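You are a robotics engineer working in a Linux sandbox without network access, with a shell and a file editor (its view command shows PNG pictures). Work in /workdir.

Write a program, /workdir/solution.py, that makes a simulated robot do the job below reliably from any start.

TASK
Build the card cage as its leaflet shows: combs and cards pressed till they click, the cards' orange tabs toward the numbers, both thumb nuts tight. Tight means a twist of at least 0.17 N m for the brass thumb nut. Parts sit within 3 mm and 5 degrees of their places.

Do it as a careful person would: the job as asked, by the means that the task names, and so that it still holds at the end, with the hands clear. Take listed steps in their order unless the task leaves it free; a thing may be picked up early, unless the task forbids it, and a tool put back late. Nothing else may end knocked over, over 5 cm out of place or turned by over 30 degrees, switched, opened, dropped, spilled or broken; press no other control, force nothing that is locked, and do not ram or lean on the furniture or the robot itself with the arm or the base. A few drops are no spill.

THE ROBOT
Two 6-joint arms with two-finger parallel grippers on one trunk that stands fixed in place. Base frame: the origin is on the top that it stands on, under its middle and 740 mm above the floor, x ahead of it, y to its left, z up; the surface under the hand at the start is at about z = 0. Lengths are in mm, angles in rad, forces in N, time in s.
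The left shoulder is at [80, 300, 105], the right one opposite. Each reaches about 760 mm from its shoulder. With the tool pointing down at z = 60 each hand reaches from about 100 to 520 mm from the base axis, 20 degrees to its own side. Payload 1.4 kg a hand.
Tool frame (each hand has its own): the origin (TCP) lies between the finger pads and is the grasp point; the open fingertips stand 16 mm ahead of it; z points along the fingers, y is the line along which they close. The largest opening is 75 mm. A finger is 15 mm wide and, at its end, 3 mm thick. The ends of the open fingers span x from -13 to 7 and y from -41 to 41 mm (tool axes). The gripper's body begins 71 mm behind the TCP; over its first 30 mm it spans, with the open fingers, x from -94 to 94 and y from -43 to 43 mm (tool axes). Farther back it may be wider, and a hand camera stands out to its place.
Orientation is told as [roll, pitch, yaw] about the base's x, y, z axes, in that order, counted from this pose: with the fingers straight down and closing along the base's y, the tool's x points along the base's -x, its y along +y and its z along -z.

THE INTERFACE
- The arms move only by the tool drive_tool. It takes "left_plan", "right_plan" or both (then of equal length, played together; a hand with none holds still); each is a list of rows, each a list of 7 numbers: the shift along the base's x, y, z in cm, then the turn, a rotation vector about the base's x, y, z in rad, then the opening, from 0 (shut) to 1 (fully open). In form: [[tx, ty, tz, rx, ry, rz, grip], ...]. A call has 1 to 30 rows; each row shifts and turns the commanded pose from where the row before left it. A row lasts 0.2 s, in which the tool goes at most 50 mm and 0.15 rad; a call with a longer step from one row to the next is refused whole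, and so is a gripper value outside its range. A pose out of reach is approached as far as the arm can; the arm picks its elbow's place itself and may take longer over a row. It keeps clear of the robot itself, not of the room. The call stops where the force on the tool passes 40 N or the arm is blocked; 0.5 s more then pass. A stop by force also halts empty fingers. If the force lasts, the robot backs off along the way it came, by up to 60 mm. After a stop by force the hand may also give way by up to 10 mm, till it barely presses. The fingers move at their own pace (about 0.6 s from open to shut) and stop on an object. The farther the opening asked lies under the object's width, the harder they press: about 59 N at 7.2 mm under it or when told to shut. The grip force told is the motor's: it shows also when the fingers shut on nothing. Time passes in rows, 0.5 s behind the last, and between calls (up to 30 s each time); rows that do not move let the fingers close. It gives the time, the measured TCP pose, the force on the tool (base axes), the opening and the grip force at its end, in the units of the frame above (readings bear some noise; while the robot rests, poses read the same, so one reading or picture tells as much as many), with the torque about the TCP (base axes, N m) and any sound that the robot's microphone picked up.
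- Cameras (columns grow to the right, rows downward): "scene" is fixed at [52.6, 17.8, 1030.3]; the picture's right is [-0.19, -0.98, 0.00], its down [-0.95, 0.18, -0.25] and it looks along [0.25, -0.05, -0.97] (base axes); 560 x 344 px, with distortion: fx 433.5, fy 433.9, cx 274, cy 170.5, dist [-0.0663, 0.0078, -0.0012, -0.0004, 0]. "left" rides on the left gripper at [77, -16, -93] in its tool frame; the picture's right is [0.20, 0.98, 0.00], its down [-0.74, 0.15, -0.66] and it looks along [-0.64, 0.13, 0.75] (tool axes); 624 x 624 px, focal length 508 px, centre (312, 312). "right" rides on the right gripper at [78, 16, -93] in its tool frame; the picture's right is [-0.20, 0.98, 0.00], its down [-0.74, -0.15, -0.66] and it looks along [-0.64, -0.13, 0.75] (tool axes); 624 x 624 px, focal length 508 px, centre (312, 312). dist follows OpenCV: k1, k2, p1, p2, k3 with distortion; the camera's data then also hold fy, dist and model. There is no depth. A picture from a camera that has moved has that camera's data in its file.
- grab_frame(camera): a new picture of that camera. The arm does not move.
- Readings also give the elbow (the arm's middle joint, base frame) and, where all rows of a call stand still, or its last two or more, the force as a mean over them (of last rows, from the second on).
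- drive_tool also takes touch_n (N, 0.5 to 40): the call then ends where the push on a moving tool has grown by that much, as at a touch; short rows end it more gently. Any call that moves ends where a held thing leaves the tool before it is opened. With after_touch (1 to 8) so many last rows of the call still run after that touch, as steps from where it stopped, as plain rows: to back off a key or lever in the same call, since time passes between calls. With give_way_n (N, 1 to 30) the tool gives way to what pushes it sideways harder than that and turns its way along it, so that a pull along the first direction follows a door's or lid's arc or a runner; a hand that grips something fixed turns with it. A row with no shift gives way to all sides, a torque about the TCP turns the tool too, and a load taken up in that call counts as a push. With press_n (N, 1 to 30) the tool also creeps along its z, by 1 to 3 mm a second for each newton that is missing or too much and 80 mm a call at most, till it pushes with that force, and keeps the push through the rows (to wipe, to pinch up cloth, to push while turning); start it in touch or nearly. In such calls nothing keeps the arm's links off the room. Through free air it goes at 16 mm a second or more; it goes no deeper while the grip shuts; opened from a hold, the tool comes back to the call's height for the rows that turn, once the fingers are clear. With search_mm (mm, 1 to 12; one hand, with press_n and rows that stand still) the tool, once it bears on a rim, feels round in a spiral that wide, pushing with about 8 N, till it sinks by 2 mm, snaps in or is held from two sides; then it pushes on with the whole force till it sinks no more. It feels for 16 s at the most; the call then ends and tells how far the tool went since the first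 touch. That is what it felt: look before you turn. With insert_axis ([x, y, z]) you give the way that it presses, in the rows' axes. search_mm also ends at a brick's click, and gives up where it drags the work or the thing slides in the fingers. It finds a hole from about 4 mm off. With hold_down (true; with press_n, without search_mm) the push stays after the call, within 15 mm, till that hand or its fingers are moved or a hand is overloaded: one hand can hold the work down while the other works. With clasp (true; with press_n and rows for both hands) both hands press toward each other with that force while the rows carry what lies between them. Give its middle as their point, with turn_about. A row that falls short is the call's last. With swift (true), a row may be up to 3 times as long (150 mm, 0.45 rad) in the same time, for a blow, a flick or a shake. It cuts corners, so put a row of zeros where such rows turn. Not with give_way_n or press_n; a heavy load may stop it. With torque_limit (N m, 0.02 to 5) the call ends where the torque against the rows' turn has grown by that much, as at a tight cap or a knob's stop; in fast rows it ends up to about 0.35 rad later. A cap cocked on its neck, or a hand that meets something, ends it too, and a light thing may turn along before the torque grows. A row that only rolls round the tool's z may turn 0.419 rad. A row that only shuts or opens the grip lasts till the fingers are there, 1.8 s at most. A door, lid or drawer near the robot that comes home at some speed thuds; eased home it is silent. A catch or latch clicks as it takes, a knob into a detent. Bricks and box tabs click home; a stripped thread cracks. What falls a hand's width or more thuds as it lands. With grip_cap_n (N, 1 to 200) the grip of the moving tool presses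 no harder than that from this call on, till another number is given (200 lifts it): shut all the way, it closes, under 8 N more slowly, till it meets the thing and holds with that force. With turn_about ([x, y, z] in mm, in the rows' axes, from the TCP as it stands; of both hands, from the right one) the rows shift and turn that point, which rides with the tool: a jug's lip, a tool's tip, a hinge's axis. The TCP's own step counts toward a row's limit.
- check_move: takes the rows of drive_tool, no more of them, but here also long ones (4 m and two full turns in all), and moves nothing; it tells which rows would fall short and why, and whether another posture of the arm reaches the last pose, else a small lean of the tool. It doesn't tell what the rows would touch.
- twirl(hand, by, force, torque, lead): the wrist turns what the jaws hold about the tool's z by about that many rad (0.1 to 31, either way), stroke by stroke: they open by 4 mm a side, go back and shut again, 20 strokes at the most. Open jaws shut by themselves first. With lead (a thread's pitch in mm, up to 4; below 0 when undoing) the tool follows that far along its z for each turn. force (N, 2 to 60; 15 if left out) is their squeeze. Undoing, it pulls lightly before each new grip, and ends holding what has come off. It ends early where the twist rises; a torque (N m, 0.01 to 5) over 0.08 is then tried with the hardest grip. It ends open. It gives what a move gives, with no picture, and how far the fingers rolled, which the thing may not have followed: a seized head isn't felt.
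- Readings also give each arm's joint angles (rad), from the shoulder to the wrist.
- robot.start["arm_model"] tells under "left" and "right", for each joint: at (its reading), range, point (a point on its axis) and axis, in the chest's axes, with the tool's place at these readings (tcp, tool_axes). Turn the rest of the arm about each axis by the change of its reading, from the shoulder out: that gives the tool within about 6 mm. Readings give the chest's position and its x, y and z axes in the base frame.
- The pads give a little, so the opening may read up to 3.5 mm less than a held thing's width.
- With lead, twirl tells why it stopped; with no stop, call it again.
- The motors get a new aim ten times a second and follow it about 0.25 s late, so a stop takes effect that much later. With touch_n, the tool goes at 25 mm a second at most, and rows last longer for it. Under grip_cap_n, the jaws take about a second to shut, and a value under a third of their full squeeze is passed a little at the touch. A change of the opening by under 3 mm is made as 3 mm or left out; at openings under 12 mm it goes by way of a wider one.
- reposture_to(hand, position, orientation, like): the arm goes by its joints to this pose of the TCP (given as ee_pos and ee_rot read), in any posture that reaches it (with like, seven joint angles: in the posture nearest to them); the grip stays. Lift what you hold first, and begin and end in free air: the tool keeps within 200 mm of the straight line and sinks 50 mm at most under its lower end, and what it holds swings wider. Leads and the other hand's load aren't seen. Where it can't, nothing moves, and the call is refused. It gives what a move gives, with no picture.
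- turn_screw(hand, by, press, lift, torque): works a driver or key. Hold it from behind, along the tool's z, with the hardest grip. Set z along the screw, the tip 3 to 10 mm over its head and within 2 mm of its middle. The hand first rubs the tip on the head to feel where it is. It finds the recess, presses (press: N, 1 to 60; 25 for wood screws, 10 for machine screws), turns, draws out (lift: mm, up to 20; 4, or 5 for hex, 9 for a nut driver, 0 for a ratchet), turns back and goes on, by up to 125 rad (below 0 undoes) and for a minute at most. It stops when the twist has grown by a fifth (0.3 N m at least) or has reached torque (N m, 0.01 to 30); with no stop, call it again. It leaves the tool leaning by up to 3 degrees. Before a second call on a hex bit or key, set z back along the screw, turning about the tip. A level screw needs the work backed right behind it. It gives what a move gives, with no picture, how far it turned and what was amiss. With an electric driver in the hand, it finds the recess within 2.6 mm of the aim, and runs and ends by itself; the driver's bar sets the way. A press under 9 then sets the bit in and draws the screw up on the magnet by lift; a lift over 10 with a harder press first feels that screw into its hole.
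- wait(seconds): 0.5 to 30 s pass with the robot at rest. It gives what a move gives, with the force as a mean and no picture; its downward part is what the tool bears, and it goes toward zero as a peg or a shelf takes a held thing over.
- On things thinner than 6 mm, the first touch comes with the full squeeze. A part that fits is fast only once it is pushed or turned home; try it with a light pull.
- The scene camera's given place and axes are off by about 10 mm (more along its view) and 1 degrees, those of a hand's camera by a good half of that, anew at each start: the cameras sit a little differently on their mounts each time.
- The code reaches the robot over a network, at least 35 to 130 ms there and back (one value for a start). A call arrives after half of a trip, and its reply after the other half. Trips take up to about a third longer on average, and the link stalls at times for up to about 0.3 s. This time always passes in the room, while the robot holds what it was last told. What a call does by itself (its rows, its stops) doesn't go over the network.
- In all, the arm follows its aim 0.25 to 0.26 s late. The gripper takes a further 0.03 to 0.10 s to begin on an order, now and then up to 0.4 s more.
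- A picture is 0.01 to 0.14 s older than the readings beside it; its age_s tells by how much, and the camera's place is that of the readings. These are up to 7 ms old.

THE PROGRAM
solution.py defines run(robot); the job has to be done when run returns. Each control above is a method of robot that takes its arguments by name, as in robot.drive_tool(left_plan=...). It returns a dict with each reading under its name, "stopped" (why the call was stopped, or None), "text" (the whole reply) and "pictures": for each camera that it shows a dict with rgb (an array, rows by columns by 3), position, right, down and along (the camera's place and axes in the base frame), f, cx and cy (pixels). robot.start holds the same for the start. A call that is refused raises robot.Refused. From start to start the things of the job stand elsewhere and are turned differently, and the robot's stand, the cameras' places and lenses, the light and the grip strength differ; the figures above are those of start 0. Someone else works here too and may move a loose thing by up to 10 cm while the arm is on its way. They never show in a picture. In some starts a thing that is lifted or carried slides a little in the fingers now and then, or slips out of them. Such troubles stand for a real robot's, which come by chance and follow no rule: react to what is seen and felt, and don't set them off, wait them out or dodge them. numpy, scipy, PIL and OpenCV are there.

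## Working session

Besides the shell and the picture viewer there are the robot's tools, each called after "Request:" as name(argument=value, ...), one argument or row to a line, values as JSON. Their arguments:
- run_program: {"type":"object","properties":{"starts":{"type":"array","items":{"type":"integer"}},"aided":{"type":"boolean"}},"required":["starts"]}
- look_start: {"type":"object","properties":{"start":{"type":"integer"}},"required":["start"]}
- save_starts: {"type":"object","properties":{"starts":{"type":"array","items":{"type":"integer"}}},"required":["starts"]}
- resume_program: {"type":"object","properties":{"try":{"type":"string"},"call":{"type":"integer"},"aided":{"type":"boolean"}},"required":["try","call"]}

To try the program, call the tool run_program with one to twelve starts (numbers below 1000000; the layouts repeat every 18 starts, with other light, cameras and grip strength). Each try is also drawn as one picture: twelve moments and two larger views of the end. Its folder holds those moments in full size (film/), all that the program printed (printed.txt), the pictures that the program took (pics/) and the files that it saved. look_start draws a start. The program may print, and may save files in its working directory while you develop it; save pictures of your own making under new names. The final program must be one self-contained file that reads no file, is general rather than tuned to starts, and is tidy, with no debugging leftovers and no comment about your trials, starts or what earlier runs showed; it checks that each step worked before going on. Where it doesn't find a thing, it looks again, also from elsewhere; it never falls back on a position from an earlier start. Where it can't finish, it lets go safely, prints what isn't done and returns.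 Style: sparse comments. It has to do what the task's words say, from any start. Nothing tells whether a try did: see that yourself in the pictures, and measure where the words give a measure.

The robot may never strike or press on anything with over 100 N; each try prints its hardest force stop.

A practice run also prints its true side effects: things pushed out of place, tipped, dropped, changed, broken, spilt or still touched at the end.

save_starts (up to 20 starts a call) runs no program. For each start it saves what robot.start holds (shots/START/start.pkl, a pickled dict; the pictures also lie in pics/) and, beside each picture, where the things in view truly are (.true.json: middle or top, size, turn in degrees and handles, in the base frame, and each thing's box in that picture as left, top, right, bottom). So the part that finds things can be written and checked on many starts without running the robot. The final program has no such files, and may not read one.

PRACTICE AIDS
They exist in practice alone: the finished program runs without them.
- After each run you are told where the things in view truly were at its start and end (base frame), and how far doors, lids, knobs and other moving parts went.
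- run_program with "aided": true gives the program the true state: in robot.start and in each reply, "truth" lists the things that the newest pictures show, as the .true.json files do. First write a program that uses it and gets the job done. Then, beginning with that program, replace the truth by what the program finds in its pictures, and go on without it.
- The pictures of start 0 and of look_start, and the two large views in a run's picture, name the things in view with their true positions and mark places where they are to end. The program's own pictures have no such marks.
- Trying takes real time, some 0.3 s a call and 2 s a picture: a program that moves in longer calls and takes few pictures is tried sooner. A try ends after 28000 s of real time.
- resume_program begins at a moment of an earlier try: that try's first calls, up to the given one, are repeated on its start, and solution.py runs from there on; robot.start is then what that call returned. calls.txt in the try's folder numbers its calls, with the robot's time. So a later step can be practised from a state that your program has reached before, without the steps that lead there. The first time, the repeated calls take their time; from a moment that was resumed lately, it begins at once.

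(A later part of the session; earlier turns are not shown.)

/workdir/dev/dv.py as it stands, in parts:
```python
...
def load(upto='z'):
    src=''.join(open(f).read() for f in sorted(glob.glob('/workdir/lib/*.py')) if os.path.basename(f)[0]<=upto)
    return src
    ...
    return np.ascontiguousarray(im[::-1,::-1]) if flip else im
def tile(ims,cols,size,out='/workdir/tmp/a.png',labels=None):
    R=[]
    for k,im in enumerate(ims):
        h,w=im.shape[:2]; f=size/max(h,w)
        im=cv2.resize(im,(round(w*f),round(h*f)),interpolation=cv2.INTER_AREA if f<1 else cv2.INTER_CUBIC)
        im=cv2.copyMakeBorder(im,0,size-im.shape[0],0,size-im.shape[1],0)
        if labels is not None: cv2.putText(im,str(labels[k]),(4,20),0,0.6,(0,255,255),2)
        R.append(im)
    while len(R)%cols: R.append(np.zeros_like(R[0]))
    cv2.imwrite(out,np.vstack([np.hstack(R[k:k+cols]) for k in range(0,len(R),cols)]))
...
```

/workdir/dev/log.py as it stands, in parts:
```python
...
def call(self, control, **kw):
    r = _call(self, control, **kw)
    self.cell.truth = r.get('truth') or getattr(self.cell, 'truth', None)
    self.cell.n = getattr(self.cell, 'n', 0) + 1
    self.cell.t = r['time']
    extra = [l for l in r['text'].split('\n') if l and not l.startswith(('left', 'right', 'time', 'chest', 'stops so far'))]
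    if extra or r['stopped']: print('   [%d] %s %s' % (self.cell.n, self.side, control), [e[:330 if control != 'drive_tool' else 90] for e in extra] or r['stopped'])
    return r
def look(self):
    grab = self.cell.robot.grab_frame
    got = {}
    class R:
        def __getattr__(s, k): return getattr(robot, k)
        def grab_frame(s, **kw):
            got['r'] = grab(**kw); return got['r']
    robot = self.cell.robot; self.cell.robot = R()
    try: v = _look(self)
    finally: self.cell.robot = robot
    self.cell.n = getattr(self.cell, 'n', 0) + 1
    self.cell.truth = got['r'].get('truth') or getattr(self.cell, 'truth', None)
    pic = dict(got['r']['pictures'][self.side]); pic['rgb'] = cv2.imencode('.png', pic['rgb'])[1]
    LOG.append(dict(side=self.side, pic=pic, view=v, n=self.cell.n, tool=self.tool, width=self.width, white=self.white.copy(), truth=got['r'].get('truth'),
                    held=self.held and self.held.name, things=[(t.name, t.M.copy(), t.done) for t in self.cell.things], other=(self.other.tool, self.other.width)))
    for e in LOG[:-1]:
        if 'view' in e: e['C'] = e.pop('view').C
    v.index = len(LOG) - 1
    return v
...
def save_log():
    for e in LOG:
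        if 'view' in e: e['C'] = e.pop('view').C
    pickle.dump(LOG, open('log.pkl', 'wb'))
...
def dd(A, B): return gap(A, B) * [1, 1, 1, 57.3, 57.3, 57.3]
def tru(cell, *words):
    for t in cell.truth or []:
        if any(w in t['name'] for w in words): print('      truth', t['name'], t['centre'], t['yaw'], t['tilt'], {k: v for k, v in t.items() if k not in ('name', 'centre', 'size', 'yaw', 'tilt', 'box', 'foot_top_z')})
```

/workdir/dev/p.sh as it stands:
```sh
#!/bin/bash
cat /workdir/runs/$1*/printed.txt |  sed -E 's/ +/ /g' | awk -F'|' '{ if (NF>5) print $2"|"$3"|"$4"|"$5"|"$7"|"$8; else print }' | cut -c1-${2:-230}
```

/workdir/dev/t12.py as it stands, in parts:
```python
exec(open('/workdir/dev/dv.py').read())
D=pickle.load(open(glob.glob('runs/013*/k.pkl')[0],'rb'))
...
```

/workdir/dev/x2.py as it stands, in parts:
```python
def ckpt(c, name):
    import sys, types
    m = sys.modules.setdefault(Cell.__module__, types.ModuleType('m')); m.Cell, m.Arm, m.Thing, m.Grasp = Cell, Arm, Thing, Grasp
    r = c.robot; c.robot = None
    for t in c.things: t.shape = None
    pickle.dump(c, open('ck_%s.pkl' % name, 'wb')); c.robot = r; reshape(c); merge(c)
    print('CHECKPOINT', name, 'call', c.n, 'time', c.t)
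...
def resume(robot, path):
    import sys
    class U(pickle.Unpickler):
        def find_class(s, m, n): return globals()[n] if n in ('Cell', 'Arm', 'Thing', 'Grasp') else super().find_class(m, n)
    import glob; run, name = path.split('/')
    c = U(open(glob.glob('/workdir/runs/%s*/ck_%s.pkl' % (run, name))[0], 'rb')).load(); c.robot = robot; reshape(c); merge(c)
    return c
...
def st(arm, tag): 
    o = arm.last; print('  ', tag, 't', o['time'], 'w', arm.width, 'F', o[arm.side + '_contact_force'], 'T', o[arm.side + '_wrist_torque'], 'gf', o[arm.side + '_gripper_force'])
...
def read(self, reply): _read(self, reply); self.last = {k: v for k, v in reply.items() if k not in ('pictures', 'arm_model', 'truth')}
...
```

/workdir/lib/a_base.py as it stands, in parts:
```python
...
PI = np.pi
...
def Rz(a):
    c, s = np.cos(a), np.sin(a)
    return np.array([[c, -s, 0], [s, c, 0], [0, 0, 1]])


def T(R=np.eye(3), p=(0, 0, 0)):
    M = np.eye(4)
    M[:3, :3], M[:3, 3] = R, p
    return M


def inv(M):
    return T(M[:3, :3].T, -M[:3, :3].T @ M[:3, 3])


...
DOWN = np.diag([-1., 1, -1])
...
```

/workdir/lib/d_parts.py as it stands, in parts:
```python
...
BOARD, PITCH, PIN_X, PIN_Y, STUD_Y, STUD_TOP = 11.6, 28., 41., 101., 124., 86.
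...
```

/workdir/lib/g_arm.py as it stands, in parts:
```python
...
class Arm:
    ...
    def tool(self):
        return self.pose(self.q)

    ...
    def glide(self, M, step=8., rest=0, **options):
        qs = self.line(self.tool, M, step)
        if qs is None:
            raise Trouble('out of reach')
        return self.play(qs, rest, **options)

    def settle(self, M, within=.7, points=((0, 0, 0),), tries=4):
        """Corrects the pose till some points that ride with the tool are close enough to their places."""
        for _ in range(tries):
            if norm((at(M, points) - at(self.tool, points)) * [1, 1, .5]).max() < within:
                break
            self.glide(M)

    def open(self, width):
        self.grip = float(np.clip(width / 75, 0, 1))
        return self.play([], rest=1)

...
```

```bash
cd /workdir; for r in 015 017 018; do echo == $r; tail -3 runs/${r}_start0/calls.txt | cut -c1-200; ls runs/${r}_start0 | tr '\n' ' '; done; dev/p.sh 018 250 | tail -60
```

```text
== 015
574 624.8 s drive_tool
575 626.6 s drive_tool
576 626.6 s grab_frame
calls.txt ck_endbar576.pkl ck_endblack479.pkl ck_endpillar459.pkl ck_endpillar526.pkl ck_endyellow496.pkl ck_hoverbar543.pkl ck_hoverpillar511.pkl ck_lowbar567.pkl ck_lowpillar514.pkl film film.png log.pkl pics printed.txt solution.py == 017
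484 530.9 s grab_frame
485 533.1 s drive_tool
486 533.1 s grab_frame
calls.txt film film.png log.pkl pics printed.txt solution.py == 018
606 725.5 s grab_frame
607 756.2 s twirl
608 756.3 s grab_frame
calls.txt ck_hovernut593.pkl ck_lownut599.pkl ck_nuton.pkl film film.png log.pkl pics printed.txt solution.py plan nut right cost 1.14 [ 0. 0. 19.5] [ 0. 0. -1.] clear 6.283458495589922 3.369811320754717 24 [-0.34 -0.01 0.71 0.92 0.01 0.1 ] [ 0.06 0.34 -0.07 1.35 0.01 1.88]
 see 0 cage None nut 43 58 [ 0.04 -2.4 -1. -0.01 0.06 0.07] sd [0.47 0.39 0.93 0.54 0.55 2.27]
 see 1 cage None nut 43 58 [ 0.62 -0.03 0.07 -0.01 0.01 0.08] sd [0.41 0.32 0.66 0.28 0.28 1.14]
 at grasp [ 0.2 -0.43 0.67 0.04 0.05 0.07]
 before t 641.2 w 49.2 F [1.0, -0.9, 0.5] T [0.03, 0.04, 0.0] gf 0.0
 shut t 642.3 w 23.5 F [-0.4, 0.2, -0.8] T [0.02, 0.02, -0.02] gf 59.0
 at grasp [-0.21 -0.74 0.43 0.01 0.25 -0.04]
 lifted t 644.1 w 23.5 F [0.9, -0.7, -0.9] T [-0.02, 0.0, 0.02] gf 58.6
 see 2 cage None nut 21 41 [-0.01 -0.02 0.15 0.14 0.58 0.01] sd [0.67 0.6 0.9 0.93 1.21 0.85]
 part in tool [ 0.06 0.76 19.77] tool in part [-0.07 -0.78 19.77] [0. 1. 0.] [ 0.01 0. -1. ]
 hover | 3 | (64, 150) | (255, 595) | 6/17 [-2.6 -0.23 27.32 -0.99 0.06 0.42] | 30/54 [-2.59 0.22 26.67 -0.42 -0.13 0.43]
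 truth brass thumb nut [415.0, -234.0, 124.0] -45.0 0 {}
 truth brass thumb nut [137.0, -63.0, 7.0] 86.0 0 {}
CHECKPOINT hovernut593 call 593 time 653.4
 stage 13 | 5 | None | (249, 577) | 3/18 [ 0.79 0.18 9.63 0.28 0.31 -0.32] | 26/58 [ 1.16 -0.25 11.78 0.6 0.22 -0.29]
 truth brass thumb nut [418.0, -234.0, 109.0] -45.0 0 {}
 truth brass thumb nut [137.0, -63.0, 7.0] 86.0 0 {}
 stage 13 | 7 | (63, 153) | None | 2/20 [-0.29 1.52 12.36 0.44 -0.03 0.16] | 27/59 [-0.25 0.6 13.84 0.4 -0.14 0.18]
 truth brass thumb nut [417.0, -234.0, 110.0] -45.0 0 {}
 truth brass thumb nut [137.0, -63.0, 7.0] 86.0 0 {}
CHECKPOINT lownut599 call 599 time 656.4
 [600] right drive_tool ['stopped in row 5 (right hand): the force on the tool changed by as much as was asked; the ']
 down 0 t 658.7 w 23.5 F [-0.5, 0.1, 0.5] T [0.05, 0.07, 0.0] gf 58.7
 down | 9 | None | (240, 580) | 0/9 [ 0.63 1.13 2.53 0.45 -0.32 0.16] | 22/40 [ 0.74 1.42 2.77 0.91 -0.61 0.18]
 truth brass thumb nut [418.0, -234.0, 100.0] -45.0 0 {}
 truth brass thumb nut [137.0, -63.0, 7.0] 86.0 0 {}
CHECKPOINT nuton call 602 time 658.7
 [603] right twirl ['fingers rolled: 6.301', 'strokes: 4']
 twirl t 695.6 w 38.0 F [-1.8, -0.1, 0.2] T [0.01, -0.01, 0.01] gf 0.0
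[ 0.28 0.49 -0.29 1.42 -0.01 -1.05] [ -0.85 -123.98 98.15 -1.29 0.54 75.72]
 truth brass thumb nut [418.0, -234.0, 99.0] -42.0 0 {}
 truth brass thumb nut [137.0, -63.0, 7.0] 86.0 0 {}
 [605] right twirl ['fingers rolled: 6.301', 'strokes: 4']
 twirl t 725.5 w 37.8 F [-1.8, -0.2, -1.2] T [-0.03, 0.02, 0.02] gf 0.1
[ 0.28 0.5 -0.31 1.44 -0.01 -1.05] [ -0.07 -122.65 99.38 -1.16 0.79 75.71]
 truth brass thumb nut [418.0, -234.0, 98.0] -35.0 0 {}
 truth brass thumb nut [137.0, -63.0, 7.0] 86.0 0 {}
 [607] right twirl ['fingers rolled: 6.301', 'strokes: 4']
 twirl t 756.2 w 37.5 F [-1.4, -0.5, -1.6] T [0.02, 0.02, 0.04] gf 0.1
[ 0.29 0.49 -0.29 1.42 -0.01 -1.06] [ -0.27 -122.73 98.66 -1.43 0.61 76.23]
 truth brass thumb nut [418.0, -234.0, 97.0] -29.0 0 {}
 truth brass thumb nut [137.0, -63.0, 7.0] 86.0 0 {}
```

```bash
cd /workdir; cat > dev/x1.py <<'E'
def run(robot):
    try:
        c = resume(robot, '019/tight'); arm = c.arms[1]; arm.held = None
        for a in c.arms: a.read(robot.start)
        for k in range(4):
            r = arm.call('twirl', hand=arm.side, by=12, lead=1., force=15, torque=.25); st(arm, 'twirl'); print(arm.q, dd(inv(c.cage.M) @ arm.tool, T(DOWN)))
            v = arm.look(); tru(c, 'brass', 'bar', 'proc')
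        ckpt(c, 'tight')
        arm.open(0); st(arm, 'shut')
        for k in range(12):
            arm.glide(arm.tool @ T(Rz(.02)), rest=3); st(arm, 'turn'); print(arm.q); v = arm.look(); tru(c, 'brass')
    finally: save_log()
E
./mk dev/log.py dev/x0.py dev/x2.py dev/x1.py; tail -25 runs/019_start0/calls.txt | head -8
```

```text
603 695.6 s twirl
604 695.7 s grab_frame
605 725.5 s twirl
606 725.5 s grab_frame
607 756.2 s twirl
608 756.3 s grab_frame
609 819.0 s twirl
610 819.0 s grab_frame
```

Request:
resume_program(
  try="019_start0",
  call=604,
  aided=true,
)

```text
start 0: the program ran to its end; ended at 878 s after 33 calls; force stops 0; side effects: none; picture: runs/020_start0/film.png
truly, at the start (base frame, mm): spacer pillar middle [303.0, -270.0, 38.0], turned -90.0 degrees; spacer pillar middle [303.0, -325.0, 38.0], turned -90.0 degrees; locking bar middle [217.0, -104.0, 13.0], turned -90.0 degrees; guide comb middle [302.0, -95.0, 18.0], turned -85.0 degrees; guide comb middle [262.0, -112.0, 18.0], turned -90.0 degrees; power card middle [418.0, -391.0, 37.0], turned -90.0 degrees; processor card middle [418.0, 79.0, 37.0], turned -90.0 degrees; memory card middle [418.0, 169.0, 37.0], turned -90.0 degrees; memory card middle [418.0, -301.0, 37.0], turned -90.0 degrees; video card middle [288.0, 89.0, 37.0], turned -90.0 degrees; sound card middle [418.0, 124.0, 37.0], turned -90.0 degrees; port card middle [418.0, -346.0, 37.0], turned -90.0 degrees; brass thumb nut middle [240.0, -363.0, 7.0], turned 34.0 degrees; brass thumb nut middle [137.0, -63.0, 7.0], turned 86.0 degrees; scrap tray middle [398.0, 315.0, 11.0], turned -90.0 degrees; cooling fan middle [374.0, 530.0, 62.0], turned -90.0 degrees
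truly, at the end (base frame, mm): spacer pillar middle [418.0, -234.0, 46.0], turned -82.0 degrees; spacer pillar middle [418.0, 13.0, 46.0], turned -45.0 degrees; locking bar middle [418.0, -110.0, 88.0], turned -90.0 degrees; guide comb middle [459.0, -110.0, 30.0], turned -90.0 degrees; guide comb middle [377.0, -110.0, 30.0], turned -90.0 degrees; power card middle [418.0, -27.0, 49.0], turned -90.0 degrees; processor card middle [418.0, -54.0, 54.0], turned -90.0 degrees; memory card middle [418.0, -83.0, 49.0], turned -90.0 degrees; memory card middle [418.0, -111.0, 49.0], turned -90.0 degrees; video card middle [419.0, -139.0, 49.0], turned -90.0 degrees; sound card middle [417.0, -167.0, 50.0], turned -90.0 degrees; port card middle [419.0, -195.0, 49.0], turned -90.0 degrees; brass thumb nut middle [418.0, -234.0, 95.0], turned 131.0 degrees; brass thumb nut middle [137.0, -63.0, 7.0], turned 86.0 degrees; leaflet middle [583.0, -101.0, 133.0], turned -93.0 degrees
86.0 0 {}
   turn t 863.7 w 0.0 F [-1.8, 0.6, -0.5] T [-0.01, 0.0, 0.0] gf 0.1
[ 0.22  0.6  -0.49  1.53 -0.01 -0.23]
      truth brass thumb nut [418.0, -234.0, 95.0] 131.0 0 {}
      truth brass thumb nut [137.0, -63.0, 7.0] 86.0 0 {}
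   turn t 865.2 w 0.0 F [-1.3, 1.1, -1.1] T [0.0, -0.02, 0.01] gf 0.1
[ 0.22  0.6  -0.5   1.53 -0.01 -0.22]
      truth brass thumb nut [418.0, -234.0, 95.0] 131.0 0 {}
      truth brass thumb nut [137.0, -63.0, 7.0] 86.0 0 {}
   turn t 866.6 w 0.0 F [1.9, 0.7, 1.9] T [0.0, 0.0, 0.05] gf 0.1
[ 0.22  0.6  -0.49  1.53 -0.01 -0.2 ]
      truth brass thumb nut [418.0, -234.0, 95.0] 131.0 0 {}
      truth brass thumb nut [137.0, -63.0, 7.0] 86.0 0 {}
   turn t 868.0 w 0.0 F [-1.7, -1.1, -0.6] T [0.0, -0.02, 0.03] gf 0.4
[ 0.22  0.6  -0.5   1.53 -0.01 -0.18]
      truth brass thumb nut [418.0, -234.0, 95.0] 131.0 0 {}
      truth brass thumb nut [137.0, -63.0, 7.0] 86.0 0 {}
   turn t 869.4 w 0.0 F [2.1, 1.8, 1.9] T [-0.04, 0.02, 0.03] gf 0.0
[ 0.22  0.6  -0.49  1.52 -0.01 -0.16]
      truth brass thumb nut [418.0, -234.0, 95.0] 131.0 0 {}
      truth brass thumb nut [137.0, -63.0, 7.0] 86.0 0 {}
   turn t 870.9 w 0.0 F [-0.9, -0.5, -0.5] T [0.02, 0.0, 0.01] gf 0.1
[ 0.22  0.6  -0.5   1.53 -0.01 -0.14]
      truth brass thumb nut [418.0, -234.0, 95.0] 131.0 0 {}
      truth brass thumb nut [137.0, -63.0, 7.0] 86.0 0 {}
   turn t 872.3 w 0.0 F [-1.3, 0.0, -1.2] T [-0.03, 0.0, 0.01] gf 0.1
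[ 0.21  0.6  -0.5   1.53 -0.01 -0.12]
      truth brass thumb nut [418.0, -234.0, 95.0] 131.0 0 {}
      truth brass thumb nut [137.0, -63.0, 7.0] 86.0 0 {}
   turn t 873.7 w 0.0 F [1.8, 0.8, 1.0] T [-0.03, -0.01, 0.06] gf 0.3
[ 0.21  0.6  -0.49  1.53 -0.01 -0.11]
      truth brass thumb nut [418.0, -234.0, 95.0] 131.0 0 {}
      truth brass thumb nut [137.0, -63.0, 7.0] 86.0 0 {}
   turn t 875.1 w 0.0 F [-0.4, 0.6, -0.5] T [0.0, 0.01, 0.0] gf 0.2
[ 0.21  0.6  -0.5   1.53 -0.01 -0.09]
      truth brass thumb nut [418.0, -234.0, 95.0] 131.0 0 {}
      truth brass thumb nut [137.0, -63.0, 7.0] 86.0 0 {}
   turn t 876.5 w 0.0 F [-0.4, 0.1, -0.1] T [-0.01, 0.0, 0.0] gf 0.2
[ 0.21  0.6  -0.5   1.53 -0.01 -0.07]
      truth brass thumb nut [418.0, -234.0, 95.0] 131.0 0 {}
      truth brass thumb nut [137.0, -63.0, 7.0] 86.0 0 {}
   turn t 878.0 w 0.0 F [-1.8, 0.1, -0.8] T [0.02, 0.01, -0.02] gf 0.1
[ 0.21  0.6  -0.5   1.53 -0.01 -0.06]
      truth brass thumb nut [418.0, -234.0, 95.0] 131.0 0 {}
      truth brass thumb nut [137.0, -63.0, 7.0] 86.0 0 {}
```

```bash
cd /workdir; dev/p.sh 020 400 | head -60
```

```text
 [605] right twirl ['fingers rolled: 12.008', 'strokes: 5']
 twirl t 749.0 w 57.5 F [0.8, 0.4, -0.7] T [-0.02, 0.03, 0.0] gf 0.0
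[ 0.06 0.47 -0.27 1.44 -0.01 1.27] [ 0.32 -126.61 99.28 -1.91 -0.07 -70.22]
 truth locking bar [418.0, -110.0, 88.0] -90.0 2 {}
 truth processor card [418.0, -55.0, 54.0] -90.0 2 {}
 truth brass thumb nut [418.0, -234.0, 97.0] 4.0 0 {}
 truth brass thumb nut [137.0, -63.0, 7.0] 86.0 0 {}
 [607] right twirl ['fingers rolled: 12.008', 'strokes: 5']
 twirl t 809.2 w 57.5 F [1.5, 0.6, 0.6] T [-0.02, 0.06, 0.01] gf 0.0
[ 0.1 0.57 -0.44 1.51 -0.01 0.7 ] [ 0.65 -125.88 102.71 -1.76 0.6 -35.27]
 truth locking bar [418.0, -110.0, 88.0] -90.0 2 {}
 truth processor card [418.0, -55.0, 54.0] -90.0 2 {}
 truth brass thumb nut [418.0, -234.0, 96.0] 41.0 0 {}
 truth brass thumb nut [137.0, -63.0, 7.0] 86.0 0 {}
 [609] right twirl ['fingers rolled: 6.213', 'strokes: 3', 'stopped: the grip shut on nothing']
 twirl t 857.9 w 0.0 F [0.0, 0.2, 0.9] T [0.01, -0.04, 0.02] gf 0.1
[ 0.23 0.6 -0.49 1.53 -0.01 -0.26] [ -5.28 -117.2 104.87 -1.32 0.98 27.44]
 truth locking bar [418.0, -110.0, 88.0] -90.0 2 {}
 truth processor card [418.0, -55.0, 54.0] -90.0 2 {}
 truth brass thumb nut [418.0, -234.0, 95.0] 131.0 0 {}
 truth brass thumb nut [137.0, -63.0, 7.0] 86.0 0 {}
 [611] right twirl ['fingers rolled: 0.0', 'strokes: 0', 'stopped: the jaws are shut, and hold nothing']
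 twirl t 860.1 w 0.0 F [0.9, 0.8, 1.1] T [0.03, -0.01, 0.0] gf 0.1
[ 0.23 0.6 -0.49 1.52 -0.01 -0.26] [ -5.38 -117.2 104.87 -1.32 0.98 27.44]
 truth locking bar [418.0, -110.0, 88.0] -90.0 2 {}
 truth processor card [418.0, -55.0, 54.0] -90.0 2 {}
 truth brass thumb nut [418.0, -234.0, 95.0] 131.0 0 {}
 truth brass thumb nut [137.0, -63.0, 7.0] 86.0 0 {}
CHECKPOINT tight call 612 time 860.1
 shut t 861.0 w 0.0 F [0.8, 0.0, 0.4] T [0.03, -0.01, 0.0] gf 0.1
 turn t 862.3 w 0.0 F [-1.1, 0.3, -0.7] T [-0.01, 0.0, 0.01] gf 0.1
[ 0.23 0.6 -0.49 1.53 -0.01 -0.26]
 truth brass thumb nut [418.0, -234.0, 95.0] 131.0 0 {}
 truth brass thumb nut [137.0, -63.0, 7.0] 86.0 0 {}
 turn t 863.7 w 0.0 F [-1.8, 0.6, -0.5] T [-0.01, 0.0, 0.0] gf 0.1
[ 0.22 0.6 -0.49 1.53 -0.01 -0.23]
 truth brass thumb nut [418.0, -234.0, 95.0] 131.0 0 {}
 truth brass thumb nut [137.0, -63.0, 7.0] 86.0 0 {}
 turn t 865.2 w 0.0 F [-1.3, 1.1, -1.1] T [0.0, -0.02, 0.01] gf 0.1
[ 0.22 0.6 -0.5 1.53 -0.01 -0.22]
 truth brass thumb nut [418.0, -234.0, 95.0] 131.0 0 {}
 truth brass thumb nut [137.0, -63.0, 7.0] 86.0 0 {}
 turn t 866.6 w 0.0 F [1.9, 0.7, 1.9] T [0.0, 0.0, 0.05] gf 0.1
[ 0.22 0.6 -0.49 1.53 -0.01 -0.2 ]
 truth brass thumb nut [418.0, -234.0, 95.0] 131.0 0 {}
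 truth brass thumb nut [137.0, -63.0, 7.0] 86.0 0 {}
 turn t 868.0 w 0.0 F [-1.7, -1.1, -0.6] T [0.0, -0.02, 0.03] gf 0.4
[ 0.22 0.6 -0.5 1.53 -0.01 -0.18]
 truth brass thumb nut [418.0, -234.0, 95.0] 131.0 0 {}
 truth brass thumb nut [137.0, -63.0, 7.0] 86.0 0 {}
 turn t 869.4 w 0.0 F [2.1, 1.8, 1.9] T [-0.04, 0.02, 0.03] gf 0.0
[ 0.22 0.6 -0.49 1.52 -0.01 -0.16]
 truth brass thumb nut [418.0, -234.0, 95.0] 131.0 0 {}
 truth brass thumb nut [137.0, -63.0, 7.0] 86.0 0 {}
 turn t 870.9 w 0.0 F [-0.9, -0.5, -0.5] T [0.02, 0.0, 0.01] gf 0.1
[ 0.22 0.6 -0.5 1.53 -0.01 -0.14]
 truth brass thumb nut [418.0, -234.0, 95.0] 131.0 0 {}
 truth brass thumb nut [137.0, -63.0, 7.0] 86.0 0 {}
 turn t 872.3 w 0.0 F [-1.3, 0.0, -1.2] T [-0.03, 0.0, 0.01] gf 0.1
[ 0.21 0.6 -0.5 1.53 -0.01 -0.12]
```

View /workdir/runs/020_start0/film.png

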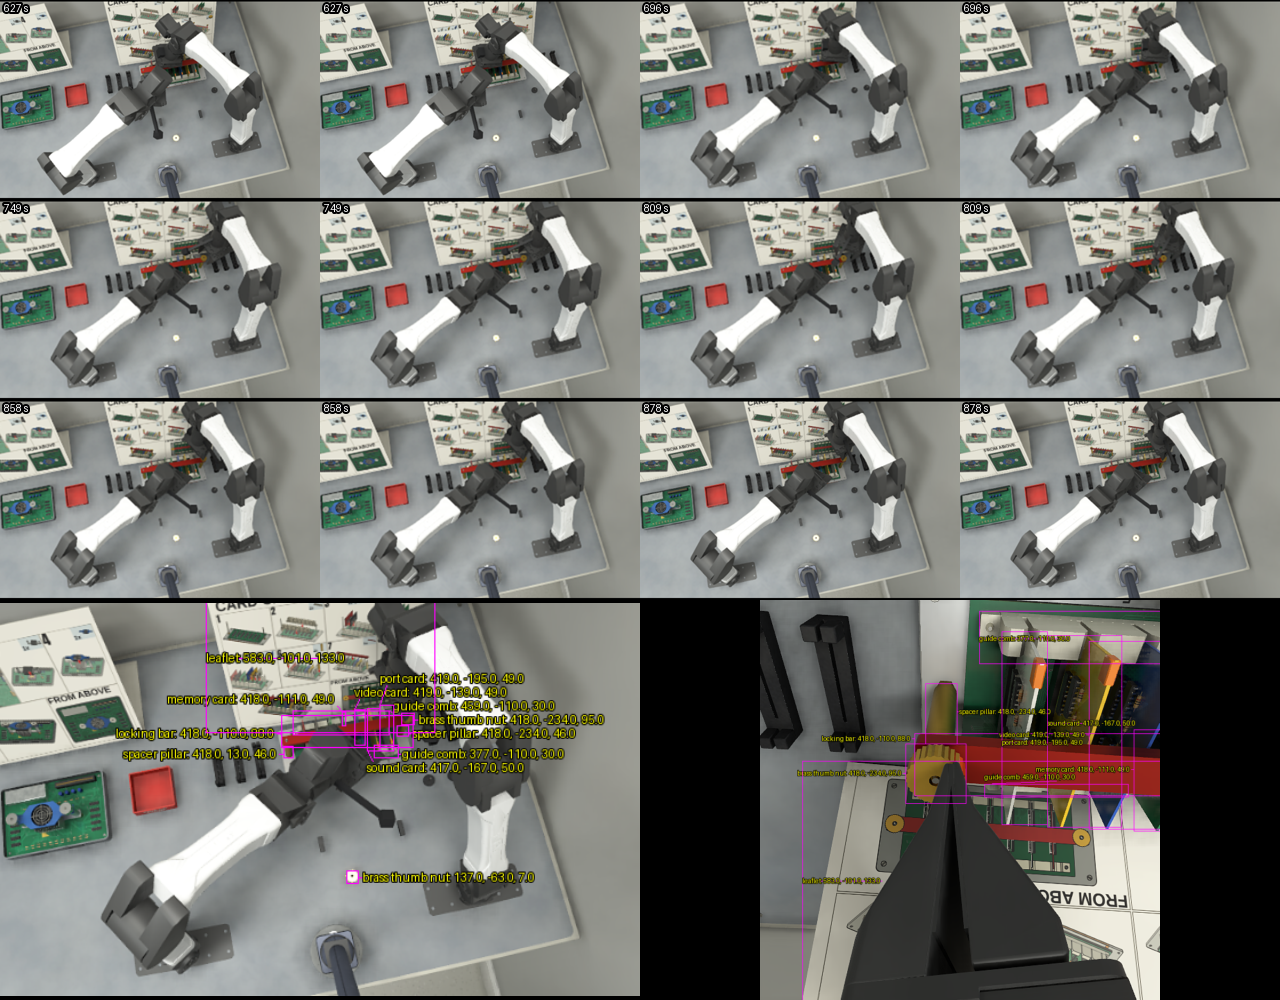

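```bash
cd /workdir; cat > dev/x1.py <<'E'
def run(robot):
    try:
        c = resume(robot, '019/tight'); arm = c.arms[1]; arm.held = None
        for a in c.arms: a.read(robot.start)
        def centre(z=15.):
            M = c.cage.M @ T(p=[0, -STUD_Y, 76.5 + 3.5 + 16]); a = np.arctan2(arm.tool[1, 1], arm.tool[0, 1]) - PI / 2
            M = T(Rz(a) @ DOWN, M[:3, 3]); arm.open(40); arm.glide(M); arm.settle(M, .5)
        for k in range(4):
            centre()
            r = arm.call('twirl', hand=arm.side, by=6, lead=.8, force=15, torque=.25); st(arm, 'twirl'); print(arm.q, dd(inv(c.cage.M) @ arm.tool, T(DOWN)))
            v = arm.look(); tru(c, 'brass', 'bar', 'proc')
            if r['stopped']: break
        centre()
        ckpt(c, 'tight')
        arm.open(0); st(arm, 'shut')
        for k in range(25):
            r = arm.glide(arm.tool @ T(Rz(.02 + k * .004)), rest=3); st(arm, 'turn'); print(arm.q[5], r.get('heard')); v = arm.look(); tru(c, 'brass')
    finally: save_log()
E
./mk dev/log.py dev/x0.py dev/x2.py dev/x1.py
```

```text
(no output)
```

Request:
resume_program(
  try="019_start0",
  call=610,
  aided=true,
)

```text
start 0: the program ran to its end; ended at 912 s after 65 calls; force stops 0; side effects: cage nut0 is still touched; picture: runs/021_start0/film.png
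truly, at the start (base frame, mm): spacer pillar middle [303.0, -270.0, 38.0], turned -90.0 degrees; spacer pillar middle [303.0, -325.0, 38.0], turned -90.0 degrees; locking bar middle [217.0, -104.0, 13.0], turned -90.0 degrees; guide comb middle [302.0, -95.0, 18.0], turned -85.0 degrees; guide comb middle [262.0, -112.0, 18.0], turned -90.0 degrees; power card middle [418.0, -391.0, 37.0], turned -90.0 degrees; processor card middle [418.0, 79.0, 37.0], turned -90.0 degrees; memory card middle [418.0, 169.0, 37.0], turned -90.0 degrees; memory card middle [418.0, -301.0, 37.0], turned -90.0 degrees; video card middle [288.0, 89.0, 37.0], turned -90.0 degrees; sound card middle [418.0, 124.0, 37.0], turned -90.0 degrees; port card middle [418.0, -346.0, 37.0], turned -90.0 degrees; brass thumb nut middle [240.0, -363.0, 7.0], turned 34.0 degrees; brass thumb nut middle [137.0, -63.0, 7.0], turned 86.0 degrees; scrap tray middle [398.0, 315.0, 11.0], turned -90.0 degrees; cooling fan middle [374.0, 530.0, 62.0], turned -90.0 degrees
truly, at the end (base frame, mm): spacer pillar middle [418.0, -234.0, 46.0], turned -82.0 degrees; spacer pillar middle [418.0, 13.0, 46.0], turned -45.0 degrees; locking bar middle [419.0, -110.0, 86.0], turned -90.0 degrees; guide comb middle [459.0, -110.0, 30.0], turned -90.0 degrees; guide comb middle [377.0, -110.0, 30.0], turned -90.0 degrees; power card middle [418.0, -27.0, 49.0], turned -90.0 degrees; processor card middle [418.0, -54.0, 52.0], turned -90.0 degrees; memory card middle [418.0, -83.0, 49.0], turned -90.0 degrees; memory card middle [418.0, -111.0, 49.0], turned -90.0 degrees; video card middle [419.0, -139.0, 49.0], turned -90.0 degrees; sound card middle [418.0, -167.0, 50.0], turned -90.0 degrees; port card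 middle [419.0, -195.0, 49.0], turned -90.0 degrees; brass thumb nut middle [418.0, -234.0, 95.0], turned 18.0 degrees; brass thumb nut middle [137.0, -63.0, 7.0], turned 86.0 degrees; leaflet middle [583.0, -101.0, 133.0], turned -93.0 degrees
.9
0.5857803265185263 None
      truth brass thumb nut [418.0, -234.0, 95.0] 75.0 0 {}
      truth brass thumb nut [137.0, -63.0, 7.0] 86.0 0 {}
   turn t 895.9 w 23.0 F [0.3, -0.4, 0.2] T [-0.17, 0.02, 0.11] gf 59.4
0.6572383207834831 None
      truth brass thumb nut [418.0, -234.0, 95.0] 71.0 0 {}
      truth brass thumb nut [137.0, -63.0, 7.0] 86.0 0 {}
   turn t 897.6 w 23.0 F [4.1, 0.0, 4.3] T [-0.14, 0.26, 0.09] gf 58.9
0.7325933591213161 None
      truth brass thumb nut [418.0, -234.0, 95.0] 67.0 0 {}
      truth brass thumb nut [137.0, -63.0, 7.0] 86.0 0 {}
   turn t 899.2 w 23.0 F [1.6, -1.1, 1.6] T [-0.02, -0.12, 0.14] gf 59.1
0.8076709500132626 None
      truth brass thumb nut [418.0, -234.0, 95.0] 62.0 0 {}
      truth brass thumb nut [137.0, -63.0, 7.0] 86.0 0 {}
   turn t 900.9 w 23.0 F [1.8, 0.1, 3.3] T [-0.05, -0.07, 0.14] gf 59.1
0.8957018579832668 None
      truth brass thumb nut [418.0, -234.0, 95.0] 57.0 0 {}
      truth brass thumb nut [137.0, -63.0, 7.0] 86.0 0 {}
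   turn t 902.5 w 23.0 F [1.6, -0.2, 1.4] T [-0.08, 0.13, 0.14] gf 58.9
0.9850410630257671 None
      truth brass thumb nut [418.0, -234.0, 95.0] 52.0 0 {}
      truth brass thumb nut [137.0, -63.0, 7.0] 86.0 0 {}
   turn t 904.1 w 23.0 F [2.7, -0.7, 4.2] T [-0.16, 0.03, 0.12] gf 59.3
1.0746182113735976 None
      truth brass thumb nut [418.0, -234.0, 95.0] 47.0 0 {}
      truth brass thumb nut [137.0, -63.0, 7.0] 86.0 0 {}
   turn t 905.8 w 23.0 F [0.7, -1.1, 3.2] T [-0.14, 0.0, 0.13] gf 59.0
1.1630740881282966 None
      truth brass thumb nut [418.0, -234.0, 95.0] 42.0 0 {}
      truth brass thumb nut [137.0, -63.0, 7.0] 86.0 0 {}
   turn t 907.4 w 23.0 F [2.2, -1.3, 2.7] T [-0.19, 0.27, 0.17] gf 59.1
1.2644001370078315 None
      truth brass thumb nut [418.0, -234.0, 95.0] 37.0 0 {}
      truth brass thumb nut [137.0, -63.0, 7.0] 86.0 0 {}
   turn t 909.0 w 23.0 F [-1.4, 1.0, 0.1] T [-0.11, -0.06, 0.14] gf 59.6
1.3697719149149281 None
      truth brass thumb nut [418.0, -234.0, 95.0] 31.0 0 {}
      truth brass thumb nut [137.0, -63.0, 7.0] 86.0 0 {}
   turn t 910.6 w 23.0 F [1.3, -0.7, 1.7] T [-0.03, -0.14, 0.17] gf 59.1
1.4778678174860342 None
      truth brass thumb nut [418.0, -234.0, 95.0] 25.0 0 {}
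      truth brass thumb nut [137.0, -63.0, 7.0] 86.0 0 {}
   turn t 912.2 w 23.0 F [1.5, -0.7, 1.7] T [-0.09, -0.09, 0.17] gf 58.9
1.594049025452775 None
      truth brass thumb nut [418.0, -234.0, 95.0] 18.0 0 {}
      truth brass thumb nut [137.0, -63.0, 7.0] 86.0 0 {}
```

```bash
cd /workdir; dev/p.sh 021 400 | grep -v '137.0, -63' | head -120
```

```text
 [611] right twirl ['fingers rolled: 4.363', 'strokes: 3', 'stopped: the grip shut on nothing']
 twirl t 867.9 w 0.0 F [-0.4, -0.2, 0.7] T [-0.01, -0.02, 0.02] gf 9.0
[ 0.16 0.64 -0.52 1.46 0.02 0.02] [ 18.08 -122.18 92.14 0.73 -2.23 7.36]
 truth locking bar [418.0, -110.0, 87.0] -90.0 1 {}
 truth processor card [418.0, -54.0, 53.0] -90.0 1 {}
 truth brass thumb nut [418.0, -234.0, 95.0] 105.0 0 {}
CHECKPOINT tight call 618 time 873.3
 shut t 874.3 w 23.2 F [1.8, -0.4, 2.4] T [0.18, 0.16, -0.03] gf 59.0
 turn t 875.7 w 23.2 F [-0.9, -0.8, 0.8] T [0.02, -0.03, 0.05] gf 58.9
0.03254478464074806 None
 truth brass thumb nut [418.0, -234.0, 95.0] 105.0 0 {}
 turn t 877.1 w 23.2 F [-3.8, -1.5, -0.5] T [0.11, -0.06, 0.09] gf 59.3
0.0492431566887102 None
 truth brass thumb nut [418.0, -234.0, 95.0] 104.0 0 {}
 turn t 878.6 w 23.2 F [-3.7, -2.8, 0.4] T [0.13, -0.05, 0.12] gf 59.2
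0.06987501464545866 None
 truth brass thumb nut [418.0, -234.0, 95.0] 103.0 0 {}
 turn t 880.0 w 23.2 F [-2.0, -0.8, 0.3] T [0.08, -0.06, 0.06] gf 59.0
0.09913834360306839 None
 truth brass thumb nut [418.0, -234.0, 95.0] 102.0 0 {}
 turn t 881.4 w 23.2 F [-2.8, -1.3, 0.1] T [0.13, -0.04, 0.1] gf 59.2
0.13439168971161194 None
 truth brass thumb nut [418.0, -234.0, 95.0] 100.0 0 {}
 turn t 882.9 w 23.2 F [-0.4, -0.5, 0.1] T [0.12, -0.08, 0.08] gf 58.4
0.17256175793768086 None
 truth brass thumb nut [418.0, -234.0, 95.0] 98.0 0 {}
 turn t 884.3 w 23.2 F [0.3, -0.7, 1.2] T [0.11, -0.06, 0.08] gf 58.8
0.2052346623275095 None
 truth brass thumb nut [418.0, -234.0, 95.0] 96.0 0 {}
 turn t 885.7 w 23.0 F [-2.0, -1.2, -0.8] T [0.08, -0.09, 0.07] gf 59.3
0.25450076713875125 None
 truth brass thumb nut [418.0, -234.0, 95.0] 94.0 0 {}
 turn t 887.3 w 23.0 F [0.4, -1.6, -0.7] T [0.09, -0.08, 0.14] gf 58.5
0.30097896261311735 None
 truth brass thumb nut [418.0, -234.0, 95.0] 91.0 0 {}
 turn t 888.8 w 23.0 F [-1.6, -0.4, 0.5] T [0.27, 0.02, 0.05] gf 59.2
0.3532621466969309 None
 truth brass thumb nut [418.0, -234.0, 95.0] 88.0 0 {}
 turn t 890.2 w 23.0 F [-2.0, -1.5, 0.2] T [0.1, -0.1, 0.07] gf 58.5
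0.40160045959790136 None
 truth brass thumb nut [418.0, -234.0, 95.0] 86.0 0 {}
 turn t 891.6 w 23.0 F [1.4, -0.4, 1.9] T [0.07, -0.18, 0.08] gf 58.5
0.46155830277178345 None
 truth brass thumb nut [418.0, -234.0, 95.0] 82.0 0 {}
 turn t 893.0 w 23.0 F [1.7, -0.8, 1.8] T [0.25, -0.03, 0.1] gf 58.6
0.5204263542339228 None
 truth brass thumb nut [418.0, -234.0, 95.0] 79.0 0 {}
 turn t 894.5 w 23.0 F [2.6, 0.6, 3.3] T [-0.1, 0.0, 0.12] gf 58.9
0.5857803265185263 None
 truth brass thumb nut [418.0, -234.0, 95.0] 75.0 0 {}
 turn t 895.9 w 23.0 F [0.3, -0.4, 0.2] T [-0.17, 0.02, 0.11] gf 59.4
0.6572383207834831 None
 truth brass thumb nut [418.0, -234.0, 95.0] 71.0 0 {}
 turn t 897.6 w 23.0 F [4.1, 0.0, 4.3] T [-0.14, 0.26, 0.09] gf 58.9
0.7325933591213161 None
 truth brass thumb nut [418.0, -234.0, 95.0] 67.0 0 {}
 turn t 899.2 w 23.0 F [1.6, -1.1, 1.6] T [-0.02, -0.12, 0.14] gf 59.1
0.8076709500132626 None
 truth brass thumb nut [418.0, -234.0, 95.0] 62.0 0 {}
 turn t 900.9 w 23.0 F [1.8, 0.1, 3.3] T [-0.05, -0.07, 0.14] gf 59.1
0.8957018579832668 None
 truth brass thumb nut [418.0, -234.0, 95.0] 57.0 0 {}
 turn t 902.5 w 23.0 F [1.6, -0.2, 1.4] T [-0.08, 0.13, 0.14] gf 58.9
0.9850410630257671 None
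 truth brass thumb nut [418.0, -234.0, 95.0] 52.0 0 {}
 turn t 904.1 w 23.0 F [2.7, -0.7, 4.2] T [-0.16, 0.03, 0.12] gf 59.3
1.0746182113735976 None
 truth brass thumb nut [418.0, -234.0, 95.0] 47.0 0 {}
 turn t 905.8 w 23.0 F [0.7, -1.1, 3.2] T [-0.14, 0.0, 0.13] gf 59.0
1.1630740881282966 None
 truth brass thumb nut [418.0, -234.0, 95.0] 42.0 0 {}
 turn t 907.4 w 23.0 F [2.2, -1.3, 2.7] T [-0.19, 0.27, 0.17] gf 59.1
1.2644001370078315 None
 truth brass thumb nut [418.0, -234.0, 95.0] 37.0 0 {}
 turn t 909.0 w 23.0 F [-1.4, 1.0, 0.1] T [-0.11, -0.06, 0.14] gf 59.6
1.3697719149149281 None
 truth brass thumb nut [418.0, -234.0, 95.0] 31.0 0 {}
 turn t 910.6 w 23.0 F [1.3, -0.7, 1.7] T [-0.03, -0.14, 0.17] gf 59.1
1.4778678174860342 None
 truth brass thumb nut [418.0, -234.0, 95.0] 25.0 0 {}
 turn t 912.2 w 23.0 F [1.5, -0.7, 1.7] T [-0.09, -0.09, 0.17] gf 58.9
1.594049025452775 None
 truth brass thumb nut [418.0, -234.0, 95.0] 18.0 0 {}
```

```bash
cd /workdir
ls shots/0 shots/0/pics; python3 - <<'E'
exec(open('/workdir/dev/dv.py').read())
ims=[]
for s in range(18):
    st=pickle.load(open(f'/workdir/shots/{s}/start.pkl','rb'))
    im=st['pictures']['scene']['rgb'][:,:,::-1].copy(); im=cv2.resize(im,(560,344)); cv2.putText(im,str(s),(4,20),0,.7,(0,255,255),2); ims.append(im)
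cv2.imwrite('tmp/a.png',np.vstack([np.hstack(ims[k:k+3]) for k in range(0,18,3)]))
E
```

```text
shots/0:
pics
start.pkl

shots/0/pics:
000_left.json
000_left.png
000_left.true.json
000_right.json
000_right.png
000_right.true.json
000_scene.json
000_scene.png
000_scene.true.json
```

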